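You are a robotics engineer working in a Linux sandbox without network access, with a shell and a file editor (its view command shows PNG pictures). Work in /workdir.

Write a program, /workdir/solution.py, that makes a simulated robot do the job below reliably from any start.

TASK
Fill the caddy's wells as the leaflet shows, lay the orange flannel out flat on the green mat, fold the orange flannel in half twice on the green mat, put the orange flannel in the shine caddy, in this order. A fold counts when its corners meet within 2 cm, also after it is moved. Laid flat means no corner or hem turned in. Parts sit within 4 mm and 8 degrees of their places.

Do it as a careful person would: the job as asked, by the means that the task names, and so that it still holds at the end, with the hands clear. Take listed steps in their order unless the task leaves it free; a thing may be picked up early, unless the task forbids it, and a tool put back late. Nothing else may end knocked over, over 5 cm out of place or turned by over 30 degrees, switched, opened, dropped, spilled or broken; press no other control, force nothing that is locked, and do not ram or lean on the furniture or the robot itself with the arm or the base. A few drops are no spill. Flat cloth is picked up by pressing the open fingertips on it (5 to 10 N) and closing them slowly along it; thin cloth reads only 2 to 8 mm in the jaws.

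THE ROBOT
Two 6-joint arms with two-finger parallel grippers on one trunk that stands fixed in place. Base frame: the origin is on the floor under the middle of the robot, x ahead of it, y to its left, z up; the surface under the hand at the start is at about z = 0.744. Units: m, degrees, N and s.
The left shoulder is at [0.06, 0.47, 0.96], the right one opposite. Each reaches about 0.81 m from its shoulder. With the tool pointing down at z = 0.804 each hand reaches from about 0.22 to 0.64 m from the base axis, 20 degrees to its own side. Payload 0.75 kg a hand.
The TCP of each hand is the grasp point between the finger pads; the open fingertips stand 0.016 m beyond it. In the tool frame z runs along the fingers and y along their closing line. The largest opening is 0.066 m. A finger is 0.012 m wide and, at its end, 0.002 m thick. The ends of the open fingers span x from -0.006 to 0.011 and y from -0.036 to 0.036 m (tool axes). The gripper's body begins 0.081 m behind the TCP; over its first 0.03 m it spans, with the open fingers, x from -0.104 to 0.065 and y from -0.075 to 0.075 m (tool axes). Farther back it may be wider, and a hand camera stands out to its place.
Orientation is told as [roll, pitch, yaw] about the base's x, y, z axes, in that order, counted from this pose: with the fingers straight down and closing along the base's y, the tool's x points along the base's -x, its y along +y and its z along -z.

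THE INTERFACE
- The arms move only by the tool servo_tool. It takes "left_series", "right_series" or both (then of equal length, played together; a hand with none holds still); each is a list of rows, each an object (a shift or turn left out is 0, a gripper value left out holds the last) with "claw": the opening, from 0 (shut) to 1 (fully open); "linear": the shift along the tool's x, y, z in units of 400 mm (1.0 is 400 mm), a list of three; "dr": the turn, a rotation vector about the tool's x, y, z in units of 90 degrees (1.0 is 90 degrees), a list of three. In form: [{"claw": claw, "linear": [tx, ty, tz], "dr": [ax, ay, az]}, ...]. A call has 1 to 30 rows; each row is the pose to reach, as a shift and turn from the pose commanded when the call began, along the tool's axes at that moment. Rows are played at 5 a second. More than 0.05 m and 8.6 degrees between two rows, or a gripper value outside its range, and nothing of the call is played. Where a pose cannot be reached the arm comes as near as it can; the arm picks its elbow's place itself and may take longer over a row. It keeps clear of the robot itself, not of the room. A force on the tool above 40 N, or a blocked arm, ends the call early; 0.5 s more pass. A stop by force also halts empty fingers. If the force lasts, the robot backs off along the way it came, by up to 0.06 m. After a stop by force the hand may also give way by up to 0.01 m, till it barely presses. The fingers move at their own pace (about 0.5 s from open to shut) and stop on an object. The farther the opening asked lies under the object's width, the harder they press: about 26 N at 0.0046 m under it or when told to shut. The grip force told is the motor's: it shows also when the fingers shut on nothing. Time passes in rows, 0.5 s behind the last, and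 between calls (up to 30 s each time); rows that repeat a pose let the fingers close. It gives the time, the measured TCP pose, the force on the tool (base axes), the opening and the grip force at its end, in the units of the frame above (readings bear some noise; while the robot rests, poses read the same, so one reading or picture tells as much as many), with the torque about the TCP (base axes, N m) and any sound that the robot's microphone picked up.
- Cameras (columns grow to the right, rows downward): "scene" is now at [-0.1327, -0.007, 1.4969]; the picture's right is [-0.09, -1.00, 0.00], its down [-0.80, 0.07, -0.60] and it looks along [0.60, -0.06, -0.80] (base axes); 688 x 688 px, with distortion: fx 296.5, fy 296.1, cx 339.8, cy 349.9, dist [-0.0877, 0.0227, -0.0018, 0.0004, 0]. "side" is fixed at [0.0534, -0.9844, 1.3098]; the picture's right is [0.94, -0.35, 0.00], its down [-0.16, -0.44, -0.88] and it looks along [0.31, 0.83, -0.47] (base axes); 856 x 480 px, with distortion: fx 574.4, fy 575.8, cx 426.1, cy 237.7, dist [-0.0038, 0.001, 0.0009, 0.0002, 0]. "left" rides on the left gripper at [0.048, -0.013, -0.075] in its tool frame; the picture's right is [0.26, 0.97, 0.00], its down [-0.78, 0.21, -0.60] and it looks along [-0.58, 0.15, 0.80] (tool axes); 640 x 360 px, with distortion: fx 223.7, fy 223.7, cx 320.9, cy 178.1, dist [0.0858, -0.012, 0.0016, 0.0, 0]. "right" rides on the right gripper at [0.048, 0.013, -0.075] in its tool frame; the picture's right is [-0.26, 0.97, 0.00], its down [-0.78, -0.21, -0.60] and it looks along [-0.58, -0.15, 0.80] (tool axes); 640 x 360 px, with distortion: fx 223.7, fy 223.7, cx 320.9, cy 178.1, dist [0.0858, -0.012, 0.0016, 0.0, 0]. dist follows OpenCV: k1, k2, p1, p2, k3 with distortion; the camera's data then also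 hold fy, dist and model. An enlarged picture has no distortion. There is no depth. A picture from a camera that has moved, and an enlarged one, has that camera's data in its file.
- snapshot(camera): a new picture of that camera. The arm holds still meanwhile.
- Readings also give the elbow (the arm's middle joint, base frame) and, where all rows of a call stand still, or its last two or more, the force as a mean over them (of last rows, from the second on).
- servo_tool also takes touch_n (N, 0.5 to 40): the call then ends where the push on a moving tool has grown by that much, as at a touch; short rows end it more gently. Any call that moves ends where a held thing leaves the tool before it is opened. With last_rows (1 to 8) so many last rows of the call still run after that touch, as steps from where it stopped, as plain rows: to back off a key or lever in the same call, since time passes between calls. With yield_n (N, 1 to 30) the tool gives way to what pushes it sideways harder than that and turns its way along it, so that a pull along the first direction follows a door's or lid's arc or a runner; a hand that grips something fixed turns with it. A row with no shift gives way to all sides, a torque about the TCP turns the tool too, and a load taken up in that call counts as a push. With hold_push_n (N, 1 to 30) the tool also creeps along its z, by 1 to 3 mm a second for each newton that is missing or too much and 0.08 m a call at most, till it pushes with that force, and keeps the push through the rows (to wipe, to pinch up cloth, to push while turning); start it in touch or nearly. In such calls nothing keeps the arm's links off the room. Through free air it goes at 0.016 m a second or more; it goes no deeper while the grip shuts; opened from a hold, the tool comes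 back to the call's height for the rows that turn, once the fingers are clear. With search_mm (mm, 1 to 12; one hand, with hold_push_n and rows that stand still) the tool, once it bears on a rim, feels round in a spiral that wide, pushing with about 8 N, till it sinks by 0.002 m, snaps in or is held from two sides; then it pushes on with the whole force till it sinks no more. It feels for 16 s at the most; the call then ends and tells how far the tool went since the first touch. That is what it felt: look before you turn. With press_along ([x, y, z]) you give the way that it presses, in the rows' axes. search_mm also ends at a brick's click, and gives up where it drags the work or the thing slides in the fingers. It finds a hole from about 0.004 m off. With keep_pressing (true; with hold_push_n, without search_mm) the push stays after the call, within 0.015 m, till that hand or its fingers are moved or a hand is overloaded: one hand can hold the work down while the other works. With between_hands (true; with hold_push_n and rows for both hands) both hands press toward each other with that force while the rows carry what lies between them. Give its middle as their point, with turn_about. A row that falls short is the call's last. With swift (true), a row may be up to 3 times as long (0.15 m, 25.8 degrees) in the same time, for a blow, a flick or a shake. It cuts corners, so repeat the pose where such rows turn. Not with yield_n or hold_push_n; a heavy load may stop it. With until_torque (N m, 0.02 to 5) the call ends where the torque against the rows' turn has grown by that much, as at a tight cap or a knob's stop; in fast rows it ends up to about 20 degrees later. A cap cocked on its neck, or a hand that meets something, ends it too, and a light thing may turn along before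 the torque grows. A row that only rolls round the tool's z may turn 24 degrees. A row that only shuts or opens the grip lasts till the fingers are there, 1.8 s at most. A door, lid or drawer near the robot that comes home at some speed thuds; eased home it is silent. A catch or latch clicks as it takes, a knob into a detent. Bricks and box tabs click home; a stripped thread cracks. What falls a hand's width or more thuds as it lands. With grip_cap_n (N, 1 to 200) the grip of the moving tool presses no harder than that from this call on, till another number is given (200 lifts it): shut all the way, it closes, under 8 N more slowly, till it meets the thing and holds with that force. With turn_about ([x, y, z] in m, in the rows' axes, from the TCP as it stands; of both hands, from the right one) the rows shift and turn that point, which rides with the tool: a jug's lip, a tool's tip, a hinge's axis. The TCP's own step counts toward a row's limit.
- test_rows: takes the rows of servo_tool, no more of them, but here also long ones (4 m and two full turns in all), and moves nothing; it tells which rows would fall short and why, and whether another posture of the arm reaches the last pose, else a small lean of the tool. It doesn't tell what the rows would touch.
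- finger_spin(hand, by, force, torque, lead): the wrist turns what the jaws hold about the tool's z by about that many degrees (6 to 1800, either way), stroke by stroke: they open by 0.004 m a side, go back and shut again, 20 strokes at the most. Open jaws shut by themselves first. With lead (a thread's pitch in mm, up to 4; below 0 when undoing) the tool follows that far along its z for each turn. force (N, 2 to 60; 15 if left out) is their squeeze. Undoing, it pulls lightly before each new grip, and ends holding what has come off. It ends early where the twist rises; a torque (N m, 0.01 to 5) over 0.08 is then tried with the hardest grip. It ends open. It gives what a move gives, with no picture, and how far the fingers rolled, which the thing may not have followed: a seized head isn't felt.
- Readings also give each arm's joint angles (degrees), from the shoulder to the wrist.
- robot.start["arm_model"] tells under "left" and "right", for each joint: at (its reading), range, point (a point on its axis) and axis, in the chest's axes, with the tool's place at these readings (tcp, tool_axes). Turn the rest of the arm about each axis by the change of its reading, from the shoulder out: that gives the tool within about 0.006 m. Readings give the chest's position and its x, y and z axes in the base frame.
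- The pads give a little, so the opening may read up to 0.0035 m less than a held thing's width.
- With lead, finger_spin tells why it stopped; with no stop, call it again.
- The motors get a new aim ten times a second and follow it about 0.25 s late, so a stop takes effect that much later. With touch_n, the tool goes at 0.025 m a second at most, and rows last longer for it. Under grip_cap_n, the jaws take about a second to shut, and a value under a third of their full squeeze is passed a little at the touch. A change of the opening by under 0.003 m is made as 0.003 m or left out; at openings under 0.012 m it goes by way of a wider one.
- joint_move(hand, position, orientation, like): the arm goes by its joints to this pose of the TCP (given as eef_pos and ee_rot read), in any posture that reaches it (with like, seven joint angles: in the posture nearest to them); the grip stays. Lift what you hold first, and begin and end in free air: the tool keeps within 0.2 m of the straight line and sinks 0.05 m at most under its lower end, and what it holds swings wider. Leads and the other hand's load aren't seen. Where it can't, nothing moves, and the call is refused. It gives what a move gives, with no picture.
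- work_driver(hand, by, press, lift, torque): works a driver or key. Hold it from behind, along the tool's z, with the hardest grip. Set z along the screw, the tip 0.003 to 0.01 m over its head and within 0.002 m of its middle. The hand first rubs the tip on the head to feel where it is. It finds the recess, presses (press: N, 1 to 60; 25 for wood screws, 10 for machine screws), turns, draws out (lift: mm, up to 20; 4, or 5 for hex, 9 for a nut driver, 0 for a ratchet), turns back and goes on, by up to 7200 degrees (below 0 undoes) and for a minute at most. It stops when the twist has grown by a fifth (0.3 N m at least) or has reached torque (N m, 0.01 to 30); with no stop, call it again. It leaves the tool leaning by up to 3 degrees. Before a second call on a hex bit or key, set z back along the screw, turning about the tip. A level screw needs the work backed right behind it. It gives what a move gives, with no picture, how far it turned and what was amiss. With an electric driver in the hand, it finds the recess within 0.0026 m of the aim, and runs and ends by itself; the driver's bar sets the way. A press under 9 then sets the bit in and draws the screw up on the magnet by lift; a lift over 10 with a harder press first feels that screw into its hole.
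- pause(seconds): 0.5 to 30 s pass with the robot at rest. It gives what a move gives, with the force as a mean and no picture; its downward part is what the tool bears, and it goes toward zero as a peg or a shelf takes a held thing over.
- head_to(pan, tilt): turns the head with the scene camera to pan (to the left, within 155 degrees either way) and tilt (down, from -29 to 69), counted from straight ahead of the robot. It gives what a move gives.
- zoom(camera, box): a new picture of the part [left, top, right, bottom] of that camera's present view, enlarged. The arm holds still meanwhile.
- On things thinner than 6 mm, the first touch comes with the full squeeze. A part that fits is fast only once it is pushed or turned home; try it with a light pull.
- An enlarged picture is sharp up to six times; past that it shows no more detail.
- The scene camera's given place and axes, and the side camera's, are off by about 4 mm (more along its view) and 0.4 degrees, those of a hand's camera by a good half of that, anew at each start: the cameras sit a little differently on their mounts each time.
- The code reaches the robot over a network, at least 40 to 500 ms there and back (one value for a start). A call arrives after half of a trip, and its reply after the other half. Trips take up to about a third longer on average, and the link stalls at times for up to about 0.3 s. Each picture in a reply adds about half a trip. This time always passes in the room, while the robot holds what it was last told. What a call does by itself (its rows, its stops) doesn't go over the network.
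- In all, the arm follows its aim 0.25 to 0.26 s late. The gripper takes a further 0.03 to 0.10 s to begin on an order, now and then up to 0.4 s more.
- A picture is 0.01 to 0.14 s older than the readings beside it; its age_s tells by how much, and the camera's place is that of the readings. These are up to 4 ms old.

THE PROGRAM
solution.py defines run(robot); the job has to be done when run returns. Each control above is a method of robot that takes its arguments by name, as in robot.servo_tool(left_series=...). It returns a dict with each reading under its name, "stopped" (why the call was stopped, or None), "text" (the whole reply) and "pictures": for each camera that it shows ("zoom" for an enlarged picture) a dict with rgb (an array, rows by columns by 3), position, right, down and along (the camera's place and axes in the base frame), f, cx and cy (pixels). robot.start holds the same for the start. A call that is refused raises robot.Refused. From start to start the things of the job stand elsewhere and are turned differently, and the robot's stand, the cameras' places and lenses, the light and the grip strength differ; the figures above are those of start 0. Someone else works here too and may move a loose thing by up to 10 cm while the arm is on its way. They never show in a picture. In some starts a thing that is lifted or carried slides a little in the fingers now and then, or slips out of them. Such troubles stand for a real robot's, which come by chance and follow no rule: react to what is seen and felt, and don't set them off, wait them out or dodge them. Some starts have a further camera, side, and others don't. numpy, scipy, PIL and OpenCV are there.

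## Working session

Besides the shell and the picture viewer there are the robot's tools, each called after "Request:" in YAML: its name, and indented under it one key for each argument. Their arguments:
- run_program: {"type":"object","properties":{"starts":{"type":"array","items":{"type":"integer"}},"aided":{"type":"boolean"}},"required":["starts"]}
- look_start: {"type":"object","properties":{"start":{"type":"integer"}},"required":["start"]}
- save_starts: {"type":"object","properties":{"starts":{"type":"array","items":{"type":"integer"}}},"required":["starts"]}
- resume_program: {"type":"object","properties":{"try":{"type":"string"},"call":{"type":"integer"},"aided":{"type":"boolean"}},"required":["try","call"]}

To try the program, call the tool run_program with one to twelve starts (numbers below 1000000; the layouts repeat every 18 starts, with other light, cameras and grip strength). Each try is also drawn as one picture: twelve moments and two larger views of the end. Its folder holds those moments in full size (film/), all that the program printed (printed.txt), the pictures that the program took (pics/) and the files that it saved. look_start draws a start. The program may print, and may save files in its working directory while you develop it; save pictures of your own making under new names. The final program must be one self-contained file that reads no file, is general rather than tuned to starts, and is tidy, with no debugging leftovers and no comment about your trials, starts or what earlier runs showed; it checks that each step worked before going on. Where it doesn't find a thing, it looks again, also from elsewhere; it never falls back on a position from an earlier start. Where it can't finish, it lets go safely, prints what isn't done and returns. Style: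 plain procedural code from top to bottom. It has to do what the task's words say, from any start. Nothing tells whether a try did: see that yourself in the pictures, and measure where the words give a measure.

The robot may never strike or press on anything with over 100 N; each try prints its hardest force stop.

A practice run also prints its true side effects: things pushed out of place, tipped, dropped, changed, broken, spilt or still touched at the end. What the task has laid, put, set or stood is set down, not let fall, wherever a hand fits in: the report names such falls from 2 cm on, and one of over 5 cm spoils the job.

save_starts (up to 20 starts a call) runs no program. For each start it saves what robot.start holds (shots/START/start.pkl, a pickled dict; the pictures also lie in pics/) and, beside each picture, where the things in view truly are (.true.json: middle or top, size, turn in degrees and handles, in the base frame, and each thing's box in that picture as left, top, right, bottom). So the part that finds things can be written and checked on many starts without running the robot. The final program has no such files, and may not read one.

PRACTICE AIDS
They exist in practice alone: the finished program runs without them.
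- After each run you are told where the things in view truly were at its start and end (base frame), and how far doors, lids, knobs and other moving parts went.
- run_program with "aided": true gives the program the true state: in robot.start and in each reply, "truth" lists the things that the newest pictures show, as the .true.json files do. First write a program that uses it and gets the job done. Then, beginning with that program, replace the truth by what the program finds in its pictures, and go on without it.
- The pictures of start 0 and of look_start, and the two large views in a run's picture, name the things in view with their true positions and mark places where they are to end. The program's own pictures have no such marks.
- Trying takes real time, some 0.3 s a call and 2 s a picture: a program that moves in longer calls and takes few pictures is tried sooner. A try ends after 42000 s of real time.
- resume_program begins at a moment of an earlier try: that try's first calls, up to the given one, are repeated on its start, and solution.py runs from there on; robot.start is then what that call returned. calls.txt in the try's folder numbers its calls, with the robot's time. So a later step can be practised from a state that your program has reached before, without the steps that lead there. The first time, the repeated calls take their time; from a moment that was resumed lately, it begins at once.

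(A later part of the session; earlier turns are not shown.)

Request:
run_program:
  starts: [1,3,7,9,12,14,20,22,24,26,31,35]
  aided: true

```text
start 1: the program ran to its end; ended at 800 s after 522 calls; force stops 0; side effects: none; picture: runs/110_start1/film.png
truly, at the start (base frame, m): wax tin middle [0.344, 0.299, 0.753], turned -88.0 degrees; dauber middle [0.312, 0.089, 0.779], turned -42.0 degrees; cream jar middle [0.4, 0.086, 0.764], turned -93.0 degrees; edge dye bottle middle [0.374, 0.156, 0.777], turned -101.0 degrees; orange flannel middle [0.636, 0.19, 0.753], its own corners [[0.668, 0.173, 0.741], [0.637, 0.086, 0.741], [0.622, 0.079, 0.749], [0.544, 0.26, 0.741]], 37% lying open; green mat top [0.495, -0.135, 0.744], turned -90.0 degrees; caddy top [0.525, -0.46, 0.746], turned -90.0 degrees; shine caddy middle [0.485, -0.46, 0.756], turned -90.0 degrees; leaflet middle [0.767, -0.334, 0.873], turned -96.0 degrees
truly, at the end (base frame, m): wax tin middle [0.383, -0.377, 0.759], turned -147.0 degrees; dauber middle [0.383, -0.441, 0.785], turned -169.0 degrees; cream jar middle [0.382, -0.497, 0.77], turned 119.0 degrees; edge dye bottle middle [0.381, -0.556, 0.783], turned 126.0 degrees; orange flannel middle [0.529, -0.462, 0.75], its own corners [[0.522, -0.369, 0.753], [0.519, -0.372, 0.751], [0.515, -0.373, 0.752], [0.521, -0.373, 0.762]], 26% lying open; green mat top [0.495, -0.135, 0.744], turned -90.0 degrees; caddy top [0.525, -0.46, 0.746], turned -90.0 degrees; dark heel lift middle [0.394, 0.623, 0.761], turned 0.0 degrees; rubber top piece middle [0.394, 0.535, 0.762], turned 0.0 degrees; steel shank middle [0.43, 0.473, 0.76], turned 0.0 degrees; dark heel lift middle [0.494, 0.623, 0.761], turned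 0.0 degrees; leather sole middle [0.495, 0.723, 0.768], turned 0.0 degrees; cork filler middle [0.497, 0.536, 0.76], turned 0.0 degrees; parts board middle [0.495, 0.615, 0.756], turned -90.0 degrees; shine caddy middle [0.485, -0.46, 0.756], turned -90.0 degrees; heel dowel middle [0.523, 0.475, 0.769], turned 0.0 degrees

start 3: the program ran to its end; ended at 759 s after 503 calls; force stops 0; side effects: none; picture: runs/110_start3/film.png
truly, at the start (base frame, m): wax tin middle [0.38, 0.354, 0.753], turned -11.0 degrees; dauber middle [0.336, 0.139, 0.779], turned -23.0 degrees; cream jar middle [0.301, 0.279, 0.764], turned 109.0 degrees; edge dye bottle middle [0.296, 0.374, 0.777], turned -120.0 degrees; orange flannel middle [0.579, 0.285, 0.755], its own corners [[0.613, 0.268, 0.741], [0.58, 0.194, 0.741], [0.61, 0.187, 0.741], [0.486, 0.32, 0.741]], 35% lying open; green mat top [0.445, -0.085, 0.744], turned -90.0 degrees; caddy top [0.475, -0.41, 0.746], turned -90.0 degrees; steel shank middle [0.38, 0.523, 0.76], turned 0.0 degrees; heel dowel middle [0.473, 0.525, 0.769], turned 0.0 degrees; heel dowel middle [0.518, 0.525, 0.769], turned 0.0 degrees; rubber top piece middle [0.344, 0.585, 0.762], turned 0.0 degrees; cork filler middle [0.447, 0.586, 0.76], turned 0.0 degrees; toe plate middle [0.541, 0.585, 0.761], turned 0.0 degrees
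truly, at the end (base frame, m): wax tin middle [0.332, -0.327, 0.759], turned -86.0 degrees; dauber middle [0.331, -0.39, 0.785], turned -29.0 degrees; cream jar middle [0.331, -0.446, 0.77], turned -49.0 degrees; edge dye bottle middle [0.331, -0.505, 0.783], turned 74.0 degrees; orange flannel middle [0.476, -0.421, 0.751], its own corners [[0.468, -0.326, 0.751], [0.464, -0.332, 0.749], [0.463, -0.333, 0.747], [0.457, -0.332, 0.756]], 25% lying open; green mat top [0.445, -0.085, 0.744], turned -90.0 degrees; caddy top [0.475, -0.409, 0.746], turned -90.0 degrees; rubber top piece middle [0.344, 0.585, 0.762], turned 0.0 degrees; dark heel lift middle [0.344, 0.673, 0.761], turned 0.0 degrees; steel shank middle [0.38, 0.523, 0.76], turned 0.0 degrees; cork filler middle [0.447, 0.586, 0.76], turned 0.0 degrees; dark heel lift middle [0.444, 0.673, 0.761], turned 0.0 degrees; parts board middle [0.445, 0.665, 0.756], turned -90.0 degrees; heel dowel middle [0.473, 0.525, 0.769], turned 0.0 degrees; leather sole middle [0.445, 0.773, 0.768], turned 0.0 degrees; heel dowel middle [0.518, 0.525, 0.769], turned 0.0 degrees

start 7: the program ran to its end; ended at 843 s after 549 calls; force stops 0; side effects: none; picture: runs/110_start7/film.png
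truly, at the start (base frame, m): wax tin middle [0.327, 0.327, 0.753], turned 171.0 degrees; dauber middle [0.307, 0.157, 0.779], turned -72.0 degrees; cream jar middle [0.402, 0.125, 0.764], turned -127.0 degrees; edge dye bottle middle [0.305, 0.067, 0.777], turned -38.0 degrees; orange flannel middle [0.548, 0.2, 0.755], its own corners [[0.584, 0.195, 0.741], [0.605, 0.104, 0.741], [0.622, 0.14, 0.743], [0.471, 0.199, 0.741]], 32% lying open; green mat top [0.445, -0.135, 0.744], turned -90.0 degrees; caddy top [0.475, -0.46, 0.746], turned -90.0 degrees; shine caddy middle [0.435, -0.46, 0.756], turned -90.0 degrees; leaflet middle [0.724, -0.276, 0.873], turned -93.0 degrees
truly, at the end (base frame, m): wax tin middle [0.331, -0.377, 0.759], turned 95.0 degrees; dauber middle [0.331, -0.441, 0.785], turned -77.0 degrees; cream jar middle [0.331, -0.497, 0.77], turned 80.0 degrees; edge dye bottle middle [0.33, -0.555, 0.783], turned -169.0 degrees; orange flannel middle [0.483, -0.471, 0.75], its own corners [[0.469, -0.381, 0.756], [0.476, -0.38, 0.754], [0.475, -0.38, 0.748], [0.459, -0.401, 0.771]], 26% lying open; green mat top [0.445, -0.135, 0.744], turned -90.0 degrees; caddy top [0.475, -0.46, 0.746], turned -90.0 degrees; dark heel lift middle [0.344, 0.623, 0.761], turned 0.0 degrees; rubber top piece middle [0.344, 0.535, 0.762], turned 0.0 degrees; dark heel lift middle [0.444, 0.623, 0.761], turned 0.0 degrees; steel shank middle [0.38, 0.473, 0.76], turned 0.0 degrees; cork filler middle [0.447, 0.536, 0.76], turned 0.0 degrees; leather sole middle [0.445, 0.723, 0.768], turned 0.0 degrees; parts board middle [0.445, 0.615, 0.756], turned -90.0 degrees; heel dowel middle [0.473, 0.475, 0.769], turned 0.0 degrees; shine caddy middle [0.435, -0.46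, 0.756], turned -90.0 degrees

start 9: the program ran to its end; ended at 1116 s after 676 calls; force stops 0; side effects: none; picture: runs/110_start9/film.png
truly, at the start (base frame, m): wax tin middle [0.348, 0.399, 0.753], turned 103.0 degrees; dauber middle [0.3, 0.301, 0.779], turned 110.0 degrees; cream jar middle [0.374, 0.479, 0.764], turned -29.0 degrees; edge dye bottle middle [0.424, 0.316, 0.777], turned 65.0 degrees; orange flannel middle [0.589, 0.411, 0.756], its own corners [[0.614, 0.402, 0.741], [0.597, 0.319, 0.741], [0.643, 0.329, 0.742], [0.491, 0.436, 0.741]], 34% lying open; green mat top [0.445, 0.065, 0.744], turned -90.0 degrees; caddy top [0.475, -0.26, 0.746], turned -90.0 degrees; shine caddy middle [0.435, -0.26, 0.756], turned -90.0 degrees; steel shank middle [0.38, 0.673, 0.76], turned 0.0 degrees; heel dowel middle [0.473, 0.675, 0.769], turned 0.0 degrees; heel dowel middle [0.518, 0.675, 0.769], turned 0.0 degrees; rubber top piece middle [0.344, 0.735, 0.762], turned 0.0 degrees
truly, at the end (base frame, m): wax tin middle [0.33, -0.178, 0.759], turned 6.0 degrees; dauber middle [0.328, -0.242, 0.785], turned 95.0 degrees; cream jar middle [0.329, -0.299, 0.77], turned -93.0 degrees; edge dye bottle middle [0.329, -0.357, 0.783], turned 49.0 degrees; orange flannel middle [0.472, -0.261, 0.75], its own corners [[0.467, -0.17, 0.756], [0.465, -0.181, 0.76], [0.454, -0.168, 0.747], [0.459, -0.169, 0.754]], 27% lying open; green mat top [0.445, 0.065, 0.744], turned -90.0 degrees; caddy top [0.473, -0.262, 0.746], turned -90.0 degrees; steel shank middle [0.38, 0.673, 0.76], turned 0.0 degrees; rubber top piece middle [0.344, 0.735, 0.762], turned 0.0 degrees; heel dowel middle [0.473, 0.675, 0.769], turned 0.0 degrees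; cork filler middle [0.447, 0.736, 0.76], turned 0.0 degrees; dark heel lift middle [0.344, 0.823, 0.761], turned 0.0 degrees; toe half middle [0.478, -0.698, 0.761], turned 0.0 degrees; heel dowel middle [0.518, 0.675, 0.769], turned 0.0 degrees; toe half middle [0.477, -0.782, 0.761], turned 0.0 degrees; dark heel lift middle [0.444, 0.823, 0.761], turned 0.0 degrees

start 12: the program ran to its end; ended at 933 s after 541 calls; force stops 0; side effects: none; picture: runs/110_start12/film.png
truly, at the start (base frame, m): wax tin middle [0.24, 0.217, 0.753], turned 143.0 degrees; dauber middle [0.265, 0.424, 0.779], turned 169.0 degrees; cream jar middle [0.317, 0.267, 0.764], turned -90.0 degrees; edge dye bottle middle [0.333, 0.174, 0.777], turned -100.0 degrees; orange flannel middle [0.496, 0.279, 0.756], its own corners [[0.525, 0.268, 0.741], [0.498, 0.177, 0.741], [0.547, 0.194, 0.744], [0.43, 0.31, 0.741]], 29% lying open; green mat top [0.395, -0.085, 0.744], turned -90.0 degrees; caddy top [0.425, -0.41, 0.746], turned -90.0 degrees; steel shank middle [0.33, 0.523, 0.76], turned 0.0 degrees; heel dowel middle [0.423, 0.525, 0.769], turned 0.0 degrees; heel dowel middle [0.468, 0.525, 0.769], turned 0.0 degrees; cork filler middle [0.397, 0.586, 0.76], turned 0.0 degrees; rubber top piece middle [0.294, 0.585, 0.762], turned 0.0 degrees
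truly, at the end (base frame, m): wax tin middle [0.278, -0.327, 0.759], turned 17.0 degrees; dauber middle [0.279, -0.391, 0.785], turned 129.0 degrees; cream jar middle [0.279, -0.446, 0.77], turned 112.0 degrees; edge dye bottle middle [0.279, -0.505, 0.783], turned 117.0 degrees; orange flannel middle [0.43, -0.401, 0.75], its own corners [[0.431, -0.312, 0.756], [0.442, -0.308, 0.753], [0.44, -0.307, 0.752], [0.43, -0.307, 0.747]], 27% lying open; green mat top [0.395, -0.085, 0.744], turned -90.0 degrees; caddy top [0.423, -0.41, 0.746], turned -90.0 degrees; rubber top piece middle [0.294, 0.585, 0.762], turned 0.0 degrees; dark heel lift middle [0.294, 0.673, 0.761], turned 0.0 degrees; dark heel lift middle [0.394, 0.673, 0.761], turned 0.0 degrees; cork filler middle [0.397, 0.586, 0.76], turned 0.0 degrees; steel shank middle [0.33, 0.523, 0.76], turned 0.0 degrees; parts board middle [0.395, 0.665, 0.756], turned -90.0 degrees; heel dowel middle [0.423, 0.525, 0.769], turned 0.0 degrees; leather sole middle [0.395, 0.773, 0.768], turned 0.0 degrees; heel dowel middle [0.468, 0.525, 0.769], turned 0.0 degrees

start 14: the program ran to its end; ended at 1179 s after 702 calls; force stops 0; side effects: none; picture: runs/110_start14/film.png
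truly, at the start (base frame, m): wax tin middle [0.238, 0.553, 0.753], turned 164.0 degrees; dauber middle [0.225, 0.315, 0.779], turned -136.0 degrees; cream jar middle [0.325, 0.525, 0.764], turned -42.0 degrees; edge dye bottle middle [0.285, 0.388, 0.777], turned -92.0 degrees; orange flannel middle [0.476, 0.44, 0.755], its own corners [[0.515, 0.427, 0.741], [0.477, 0.344, 0.741], [0.482, 0.336, 0.743], [0.403, 0.479, 0.742]], 37% lying open; green mat top [0.345, 0.065, 0.744], turned -90.0 degrees; caddy top [0.375, -0.26, 0.746], turned -90.0 degrees; shine caddy middle [0.335, -0.26, 0.756], turned -90.0 degrees; leaflet middle [0.627, -0.01, 0.873], turned -94.0 degrees; heel dowel middle [0.372, 0.675, 0.769], turned 0.0 degrees; heel dowel middle [0.417, 0.675, 0.769], turned 0.0 degrees; steel shank middle [0.28, 0.673, 0.76], turned 0.0 degrees; cork filler middle [0.347, 0.736, 0.76], turned 0.0 degrees
truly, at the end (base frame, m): wax tin middle [0.229, -0.182, 0.759], turned -10.0 degrees; dauber middle [0.229, -0.247, 0.785], turned 49.0 degrees; cream jar middle [0.23, -0.302, 0.77], turned 126.0 degrees; edge dye bottle middle [0.229, -0.362, 0.783], turned -71.0 degrees; orange flannel middle [0.378, -0.266, 0.751], its own corners [[0.374, -0.183, 0.759], [0.375, -0.173, 0.758], [0.377, -0.17, 0.753], [0.365, -0.19, 0.763]], 26% lying open; green mat top [0.345, 0.065, 0.744], turned -90.0 degrees; caddy top [0.372, -0.265, 0.746], turned -89.0 degrees; steel shank middle [0.28, 0.673, 0.76], turned 0.0 degrees; heel dowel middle [0.372, 0.675, 0.769], turned 0.0 degrees; rubber top piece middle [0.244, 0.735, 0.762], turned 0.0 degrees; toe half middle [0.378, -0.698, 0.761], turned 0.0 degrees; heel dowel middle [0.417, 0.675, 0.769], turned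 0.0 degrees; cork filler middle [0.347, 0.736, 0.76], turned 0.0 degrees; toe half middle [0.378, -0.782, 0.761], turned 0.0 degrees; toe plate middle [0.441, 0.735, 0.761], turned 0.0 degrees; dark heel lift middle [0.244, 0.823, 0.761], turned 0.0 degrees

start 20: the program ran to its end; ended at 905 s after 485 calls; force stops 0; side effects: none; picture: runs/110_start20/film.png
truly, at the start (base frame, m): wax tin middle [0.357, 0.349, 0.753], turned 146.0 degrees; dauber middle [0.269, 0.063, 0.779], turned -17.0 degrees; cream jar middle [0.381, 0.215, 0.764], turned -94.0 degrees; edge dye bottle middle [0.36, 0.147, 0.777], turned 86.0 degrees; orange flannel middle [0.531, 0.164, 0.755], its own corners [[0.561, 0.152, 0.741], [0.532, 0.056, 0.741], [0.546, 0.065, 0.743], [0.446, 0.223, 0.741]], 37% lying open; green mat top [0.445, -0.135, 0.744], turned -90.0 degrees; caddy top [0.475, -0.46, 0.746], turned -90.0 degrees; shine caddy middle [0.435, -0.46, 0.756], turned -90.0 degrees; leaflet middle [0.737, -0.318, 0.873], turned -89.0 degrees; steel shank middle [0.38, 0.473, 0.76], turned 0.0 degrees; heel dowel middle [0.473, 0.475, 0.769], turned 0.0 degrees
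truly, at the end (base frame, m): wax tin middle [0.331, -0.376, 0.759], turned 52.0 degrees; dauber middle [0.329, -0.437, 0.785], turned -17.0 degrees; cream jar middle [0.33, -0.495, 0.77], turned 39.0 degrees; edge dye bottle middle [0.328, -0.553, 0.783], turned -56.0 degrees; orange flannel middle [0.477, -0.465, 0.75], its own corners [[0.456, -0.378, 0.763], [0.466, -0.374, 0.752], [0.468, -0.375, 0.747], [0.451, -0.387, 0.76]], 26% lying open; green mat top [0.445, -0.135, 0.744], turned -90.0 degrees; caddy top [0.472, -0.458, 0.746], turned -90.0 degrees; dark heel lift middle [0.344, 0.623, 0.761], turned 0.0 degrees; rubber top piece middle [0.344, 0.535, 0.762], turned 0.0 degrees; dark heel lift middle [0.444, 0.623, 0.761], turned 0.0 degrees; steel shank middle [0.38, 0.473, 0.76], turned 0.0 degrees; cork filler middle [0.447, 0.536, 0.76], turned 0.0 degrees; leather sole middle [0.445, 0.723, 0.768], turned 0.0 degrees; parts board middle [0.445, 0.615, 0.756], turned -90.0 degrees; shine caddy middle [0.432, -0.458, 0.756], turned -90.0 degrees; heel dowel middle [0.473, 0.475, 0.769], turned 0.0 degrees

start 22: the program ran to its end; ended at 1038 s after 659 calls; force stops 0; side effects: none; picture: runs/110_start22/film.png
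truly, at the start (base frame, m): wax tin middle [0.343, 0.172, 0.753], turned 34.0 degrees; dauber middle [0.35, 0.304, 0.779], turned 171.0 degrees; cream jar middle [0.47, 0.357, 0.764], turned -118.0 degrees; edge dye bottle middle [0.453, 0.156, 0.777], turned -59.0 degrees; orange flannel middle [0.635, 0.193, 0.757], its own corners [[0.657, 0.172, 0.741], [0.649, 0.104, 0.758], [0.65, 0.091, 0.761], [0.579, 0.271, 0.741]], 29% lying open; green mat top [0.495, -0.135, 0.744], turned -90.0 degrees; caddy top [0.525, -0.46, 0.746], turned -90.0 degrees; steel shank middle [0.43, 0.473, 0.76], turned 0.0 degrees; heel dowel middle [0.522, 0.475, 0.769], turned 0.0 degrees; heel dowel middle [0.567, 0.475, 0.769], turned 0.0 degrees; rubber top piece middle [0.394, 0.535, 0.762], turned 0.0 degrees; cork filler middle [0.497, 0.536, 0.76], turned 0.0 degrees
truly, at the end (base frame, m): wax tin middle [0.381, -0.377, 0.759], turned -12.0 degrees; dauber middle [0.381, -0.439, 0.785], turned 35.0 degrees; cream jar middle [0.381, -0.497, 0.77], turned 71.0 degrees; edge dye bottle middle [0.381, -0.555, 0.783], turned 159.0 degrees; orange flannel middle [0.527, -0.461, 0.751], its own corners [[0.518, -0.367, 0.754], [0.52, -0.366, 0.753], [0.487, -0.441, 0.751], [0.506, -0.373, 0.76]], 27% lying open; green mat top [0.495, -0.135, 0.744], turned -90.0 degrees; caddy top [0.525, -0.46, 0.746], turned -90.0 degrees; dark heel lift middle [0.394, 0.623, 0.761], turned 0.0 degrees; rubber top piece middle [0.394, 0.535, 0.762], turned 0.0 degrees; steel shank middle [0.43, 0.473, 0.76], turned 0.0 degrees; dark heel lift middle [0.494, 0.623, 0.761], turned 0.0 degrees; cork filler middle [0.497, 0.536, 0.76], turned 0.0 degrees; leather sole middle [0.495, 0.723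, 0.768], turned 0.0 degrees; parts board middle [0.495, 0.615, 0.756], turned -90.0 degrees; shine caddy middle [0.485, -0.46, 0.756], turned -90.0 degrees; heel dowel middle [0.522, 0.475, 0.769], turned 0.0 degrees

start 24: the program ran to its end; ended at 889 s after 511 calls; force stops 0; side effects: none; picture: runs/110_start24/film.png
truly, at the start (base frame, m): wax tin middle [0.394, 0.424, 0.753], turned 115.0 degrees; dauber middle [0.274, 0.415, 0.779], turned 19.0 degrees; cream jar middle [0.302, 0.221, 0.764], turned 175.0 degrees; edge dye bottle middle [0.315, 0.492, 0.777], turned -34.0 degrees; orange flannel middle [0.558, 0.342, 0.756], its own corners [[0.584, 0.334, 0.741], [0.557, 0.244, 0.741], [0.604, 0.265, 0.744], [0.483, 0.371, 0.741]], 31% lying open; green mat top [0.445, -0.035, 0.744], turned -90.0 degrees; caddy top [0.475, -0.36, 0.746], turned -90.0 degrees; heel dowel middle [0.473, 0.575, 0.769], turned 0.0 degrees; steel shank middle [0.38, 0.573, 0.76], turned 0.0 degrees; heel dowel middle [0.518, 0.575, 0.769], turned 0.0 degrees; cork filler middle [0.447, 0.636, 0.76], turned 0.0 degrees; rubber top piece middle [0.344, 0.635, 0.762], turned 0.0 degrees; toe plate middle [0.541, 0.635, 0.761], turned 0.0 degrees; dark heel lift middle [0.444, 0.723, 0.761], turned 0.0 degrees; dark heel lift middle [0.344, 0.723, 0.761], turned 0.0 degrees; parts board middle [0.445, 0.715, 0.756], turned -90.0 degrees
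truly, at the end (base frame, m): wax tin middle [0.334, -0.278, 0.759], turned 62.0 degrees; dauber middle [0.332, -0.341, 0.785], turned -52.0 degrees; cream jar middle [0.333, -0.399, 0.77], turned -41.0 degrees; edge dye bottle middle [0.333, -0.456, 0.783], turned 129.0 degrees; orange flannel middle [0.474, -0.352, 0.75], its own corners [[0.45, -0.272, 0.759], [0.462, -0.261, 0.754], [0.465, -0.259, 0.752], [0.464, -0.258, 0.748]], 27% lying open; green mat top [0.445, -0.035, 0.744], turned -90.0 degrees; caddy top [0.476, -0.36, 0.746], turned -90.0 degrees; rubber top piece middle [0.344, 0.635, 0.762], turned 0.0 degrees; steel shank middle [0.38, 0.573, 0.76], turned 0.0 degrees; dark heel lift middle [0.344, 0.723, 0.761], turned 0.0 degrees; cork filler middle [0.447, 0.636, 0.76], turned 0.0 degrees; heel dowel middle [0.473, 0.575, 0.769], turned 0.0 degrees; dark heel lift middle [0.444, 0.723, 0.761], turned 0.0 degrees; parts board middle [0.445, 0.715, 0.756], turned -90.0 degrees; heel dowel middle [0.518, 0.575, 0.769], turned 0.0 degrees; toe plate middle [0.541, 0.635, 0.761], turned 0.0 degrees

start 26: the program ran to its end; ended at 842 s after 547 calls; force stops 0; side effects: none; picture: runs/110_start26/film.png
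truly, at the start (base frame, m): wax tin middle [0.316, 0.468, 0.753], turned -174.0 degrees; dauber middle [0.309, 0.185, 0.779], turned -164.0 degrees; cream jar middle [0.394, 0.195, 0.764], turned 44.0 degrees; edge dye bottle middle [0.406, 0.272, 0.777], turned 138.0 degrees; orange flannel middle [0.556, 0.331, 0.755], its own corners [[0.589, 0.317, 0.741], [0.557, 0.23, 0.743], [0.543, 0.22, 0.741], [0.475, 0.381, 0.741]], 39% lying open; green mat top [0.445, -0.035, 0.744], turned -90.0 degrees; caddy top [0.475, -0.36, 0.746], turned -90.0 degrees
truly, at the end (base frame, m): wax tin middle [0.332, -0.276, 0.759], turned 101.0 degrees; dauber middle [0.333, -0.341, 0.785], turned -171.0 degrees; cream jar middle [0.333, -0.397, 0.77], turned -93.0 degrees; edge dye bottle middle [0.333, -0.454, 0.783], turned 14.0 degrees; orange flannel middle [0.475, -0.36, 0.75], its own corners [[0.448, -0.28, 0.755], [0.459, -0.27, 0.754], [0.467, -0.269, 0.751], [0.467, -0.269, 0.748]], 27% lying open; green mat top [0.445, -0.035, 0.744], turned -90.0 degrees; caddy top [0.477, -0.36, 0.746], turned -90.0 degrees; rubber top piece middle [0.344, 0.635, 0.762], turned 0.0 degrees; steel shank middle [0.38, 0.573, 0.76], turned 0.0 degrees; dark heel lift middle [0.344, 0.723, 0.761], turned 0.0 degrees; cork filler middle [0.447, 0.636, 0.76], turned 0.0 degrees; heel dowel middle [0.472, 0.575, 0.769], turned 0.0 degrees; dark heel lift middle [0.444, 0.723, 0.761], turned 0.0 degrees; parts board middle [0.445, 0.715, 0.756], turned -90.0 degrees; heel dowel middle [0.517, 0.575, 0.769], turned 0.0 degrees; leather sole middle [0.445, 0.823, 0.768], turned 0.0 degrees

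start 31: the program ran to its end; ended at 244 s after 149 calls; force stops 0; side effects: none; picture: runs/110_start31/film.png
truly, at the start (base frame, m): wax tin middle [0.392, 0.175, 0.753], turned -165.0 degrees; dauber middle [0.297, 0.221, 0.779], turned -165.0 degrees; cream jar middle [0.405, 0.387, 0.764], turned 174.0 degrees; edge dye bottle middle [0.305, 0.151, 0.777], turned 132.0 degrees; orange flannel middle [0.583, 0.25, 0.759], its own corners [[0.606, 0.224, 0.741], [0.567, 0.163, 0.763], [0.607, 0.157, 0.741], [0.512, 0.289, 0.741]], 28% lying open; green mat top [0.445, -0.085, 0.744], turned -90.0 degrees; caddy top [0.475, -0.41, 0.746], turned -90.0 degrees; heel dowel middle [0.472, 0.525, 0.769], turned 0.0 degrees; heel dowel middle [0.517, 0.525, 0.769], turned 0.0 degrees; steel shank middle [0.38, 0.523, 0.76], turned 0.0 degrees; cork filler middle [0.447, 0.586, 0.76], turned 0.0 degrees; rubber top piece middle [0.344, 0.585, 0.762], turned 0.0 degrees; toe plate middle [0.541, 0.585, 0.761], turned 0.0 degrees; shine caddy middle [0.435, -0.41, 0.756], turned -90.0 degrees
truly, at the end (base frame, m): wax tin middle [0.331, -0.329, 0.759], turned 126.0 degrees; dauber middle [0.375, -0.359, 0.768], turned 14.0 degrees; cream jar middle [0.405, 0.387, 0.764], turned 174.0 degrees; edge dye bottle middle [0.305, 0.151, 0.777], turned 132.0 degrees; orange flannel middle [0.583, 0.25, 0.759], its own corners [[0.606, 0.224, 0.741], [0.567, 0.163, 0.763], [0.607, 0.157, 0.741], [0.512, 0.289, 0.741]], 28% lying open; green mat top [0.445, -0.085, 0.744], turned -90.0 degrees; caddy top [0.475, -0.41, 0.746], turned -90.0 degrees; shine caddy middle [0.435, -0.41, 0.756], turned -90.0 degrees; rubber top piece middle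 [0.344, 0.585, 0.762], turned 0.0 degrees; dark heel lift middle [0.344, 0.673, 0.761], turned 0.0 degrees; leaflet middle [0.725, -0.306, 0.873], turned -91.0 degrees; steel shank middle [0.38, 0.523, 0.76], turned 0.0 degrees; cork filler middle [0.447, 0.586, 0.76], turned 0.0 degrees; dark heel lift middle [0.444, 0.673, 0.761], turned 0.0 degrees; parts board middle [0.445, 0.665, 0.756], turned -90.0 degrees; heel dowel middle [0.472, 0.525, 0.769], turned 0.0 degrees
<run_path>.Trouble: the dauber was not found

start 35: the program ran to its end; ended at 880 s after 577 calls; force stops 0; side effects: none; picture: runs/110_start35/film.png
truly, at the start (base frame, m): wax tin middle [0.442, 0.344, 0.753], turned -144.0 degrees; dauber middle [0.472, 0.154, 0.779], turned -143.0 degrees; cream jar middle [0.358, 0.198, 0.764], turned -116.0 degrees; edge dye bottle middle [0.357, 0.264, 0.777], turned 8.0 degrees; orange flannel middle [0.558, 0.2, 0.756], its own corners [[0.594, 0.169, 0.741], [0.555, 0.093, 0.741], [0.59, 0.123, 0.757], [0.467, 0.304, 0.741]], 32% lying open; green mat top [0.495, -0.135, 0.744], turned -90.0 degrees; caddy top [0.525, -0.46, 0.746], turned -90.0 degrees; steel shank middle [0.43, 0.473, 0.76], turned 0.0 degrees; heel dowel middle [0.523, 0.475, 0.769], turned 0.0 degrees; heel dowel middle [0.568, 0.475, 0.769], turned 0.0 degrees; rubber top piece middle [0.394, 0.535, 0.762], turned 0.0 degrees; cork filler middle [0.497, 0.536, 0.76], turned 0.0 degrees
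truly, at the end (base frame, m): wax tin middle [0.376, -0.375, 0.759], turned 124.0 degrees; dauber middle [0.375, -0.439, 0.785], turned 76.0 degrees; cream jar middle [0.374, -0.496, 0.77], turned 128.0 degrees; edge dye bottle middle [0.374, -0.554, 0.783], turned -138.0 degrees; orange flannel middle [0.531, -0.459, 0.751], its own corners [[0.525, -0.376, 0.766], [0.534, -0.365, 0.747], [0.539, -0.366, 0.747], [0.515, -0.393, 0.761]], 26% lying open; green mat top [0.495, -0.135, 0.744], turned -90.0 degrees; caddy top [0.518, -0.459, 0.746], turned -90.0 degrees; dark heel lift middle [0.394, 0.623, 0.761], turned 0.0 degrees; rubber top piece middle [0.394, 0.535, 0.762], turned 0.0 degrees; steel shank middle [0.43, 0.473, 0.76], turned 0.0 degrees; dark heel lift middle [0.494, 0.623, 0.761], turned 0.0 degrees; leather sole middle [0.495, 0.723, 0.768], turned 0.0 degrees; cork filler middle [0.497, 0.536, 0.76], turned 0.0 degrees; parts board middle [0.495, 0.615, 0.756], turned -90.0 degrees; shine caddy middle [0.478, -0.459, 0.756], turned -90.0 degrees; heel dowel middle [0.523, 0.475, 0.769], turned 0.0 degrees
```

```bash
cd /workdir && ls dev/*.py | head -200 | tr '\n' ' ' && wc -l dev/[0-9]*_*.py && ls runs | tail -30
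```

```text
dev/10_core.py dev/20_survey.py dev/25_hands.py dev/30_parts.py dev/35_flannel.py dev/40_cloth.py dev/45_hems.py dev/47_iron.py dev/50_flatten.py dev/60_fold.py dev/70_stow.py dev/80_job.py dev/_cache.py dev/_dbl12.py dev/_flat12.py dev/_flat3.py dev/_laid12.py dev/_quart12.py dev/_slid12.py dev/_state.py dev/_v.py dev/base0.py dev/cache.py dev/calls.py dev/corners.py dev/crops.py dev/dbg.py dev/dry.py dev/e1.py dev/e10.py dev/e11.py dev/e12.py dev/e13.py dev/e14.py dev/e15.py dev/e16.py dev/e17.py dev/e18.py dev/e19.py dev/e2.py dev/e20.py dev/e21.py dev/e22.py dev/e23.py dev/e24.py dev/e25.py dev/e26.py dev/e27.py dev/e28.py dev/e29.py dev/e3.py dev/e30.py dev/e31.py dev/e32.py dev/e33.py dev/e34.py dev/e35.py dev/e4.py dev/e40.py dev/e41.py dev/e42.py dev/e43.py dev/e44.py dev/e45.py dev/e46.py dev/e47.py dev/e48.py dev/e49.py dev/e5.py dev/e50.py dev/e51.py dev/e52.py dev/e53.py dev/e54.py dev/e55.py dev/e6.py dev/e7.py dev/e8.py dev/e9.py dev/ed.py dev/ed_tmp.py dev/ex.py dev/load.py dev/mont.py dev/old_cloth.py dev/old_cloth17.py dev/old_flannel.py dev/old_flatten.py dev/old_flatten2.py dev/old_flatten3.py dev/old_flatten4.py dev/old_flatten5.py dev/old_fold.py dev/old_fold10.py dev/old_fold11.py dev/old_fold12.py dev/old_fold13.py dev/old_fold14.py dev/old_fold15.py dev/old_fold16.py dev/old_fold17.py dev/old_fold2.py dev/old_fold3.py dev/old_fold4.py dev/old_fold5.py dev/old_fold6.py dev/old_fold7.py dev/old_fold8.py dev/old_fold9.py dev/old_hems.py dev/old_hems15.py dev/old_hems2.py dev/old_parts.py dev/old_parts2.py dev/old_parts3.py dev/old_stow.py dev/old_stow_e44.py dev/peeks.py dev/resume.py dev/seq.py dev/shape.py dev/sim.py dev/t1.py dev/t10.py dev/t11.py dev/t12.py dev/t13.py dev/t14.py dev/t15.py dev/t16.py dev/t17.py dev/t18.py dev/t19.py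 dev/t2.py dev/t20.py dev/t21.py dev/t22.py dev/t23.py dev/t24.py dev/t25.py dev/t26.py dev/t27.py dev/t28.py dev/t29.py dev/t3.py dev/t30.py dev/t31.py dev/t32.py dev/t33.py dev/t34.py dev/t4.py dev/t40.py dev/t41.py dev/t42.py dev/t43.py dev/t44.py dev/t45.py dev/t46.py dev/t5.py dev/t50.py dev/t51.py dev/t52.py dev/t53.py dev/t54.py dev/t55.py dev/t56.py dev/t57.py dev/t58.py dev/t59.py dev/t6.py dev/t60.py dev/t61.py dev/t62.py dev/t63.py dev/t64.py dev/t65.py dev/t66.py dev/t7.py dev/t70.py dev/t71.py dev/t72.py dev/t73.py dev/t74.py dev/t75.py dev/t76.py dev/t77.py dev/t78.py dev/t79.py dev/t8.py dev/t80.py dev/t81.py dev/t82.py dev/t83.py dev/t84.py dev/t85.py dev/t86.py dev/t87.py dev/t88.py dev/t89.py dev/t9.py    459 dev/10_core.py
   368 dev/20_survey.py
   135 dev/25_hands.py
   502 dev/30_parts.py
   237 dev/35_flannel.py
   127 dev/40_cloth.py
   160 dev/45_hems.py
    61 dev/47_iron.py
   208 dev/50_flatten.py
   153 dev/60_fold.py
    35 dev/70_stow.py
    35 dev/80_job.py
  2480 total
108_start26
108_start3
108_start31
108_start5
108_start7
108_start9
109_start1
109_start12
109_start14
109_start20
109_start22
109_start24
109_start3
109_start31
109_start35
109_start5
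109_start7
109_start9
110_start1
110_start12
110_start14
110_start20
110_start22
110_start24
110_start26
110_start3
110_start31
110_start35
110_start7
110_start9
```

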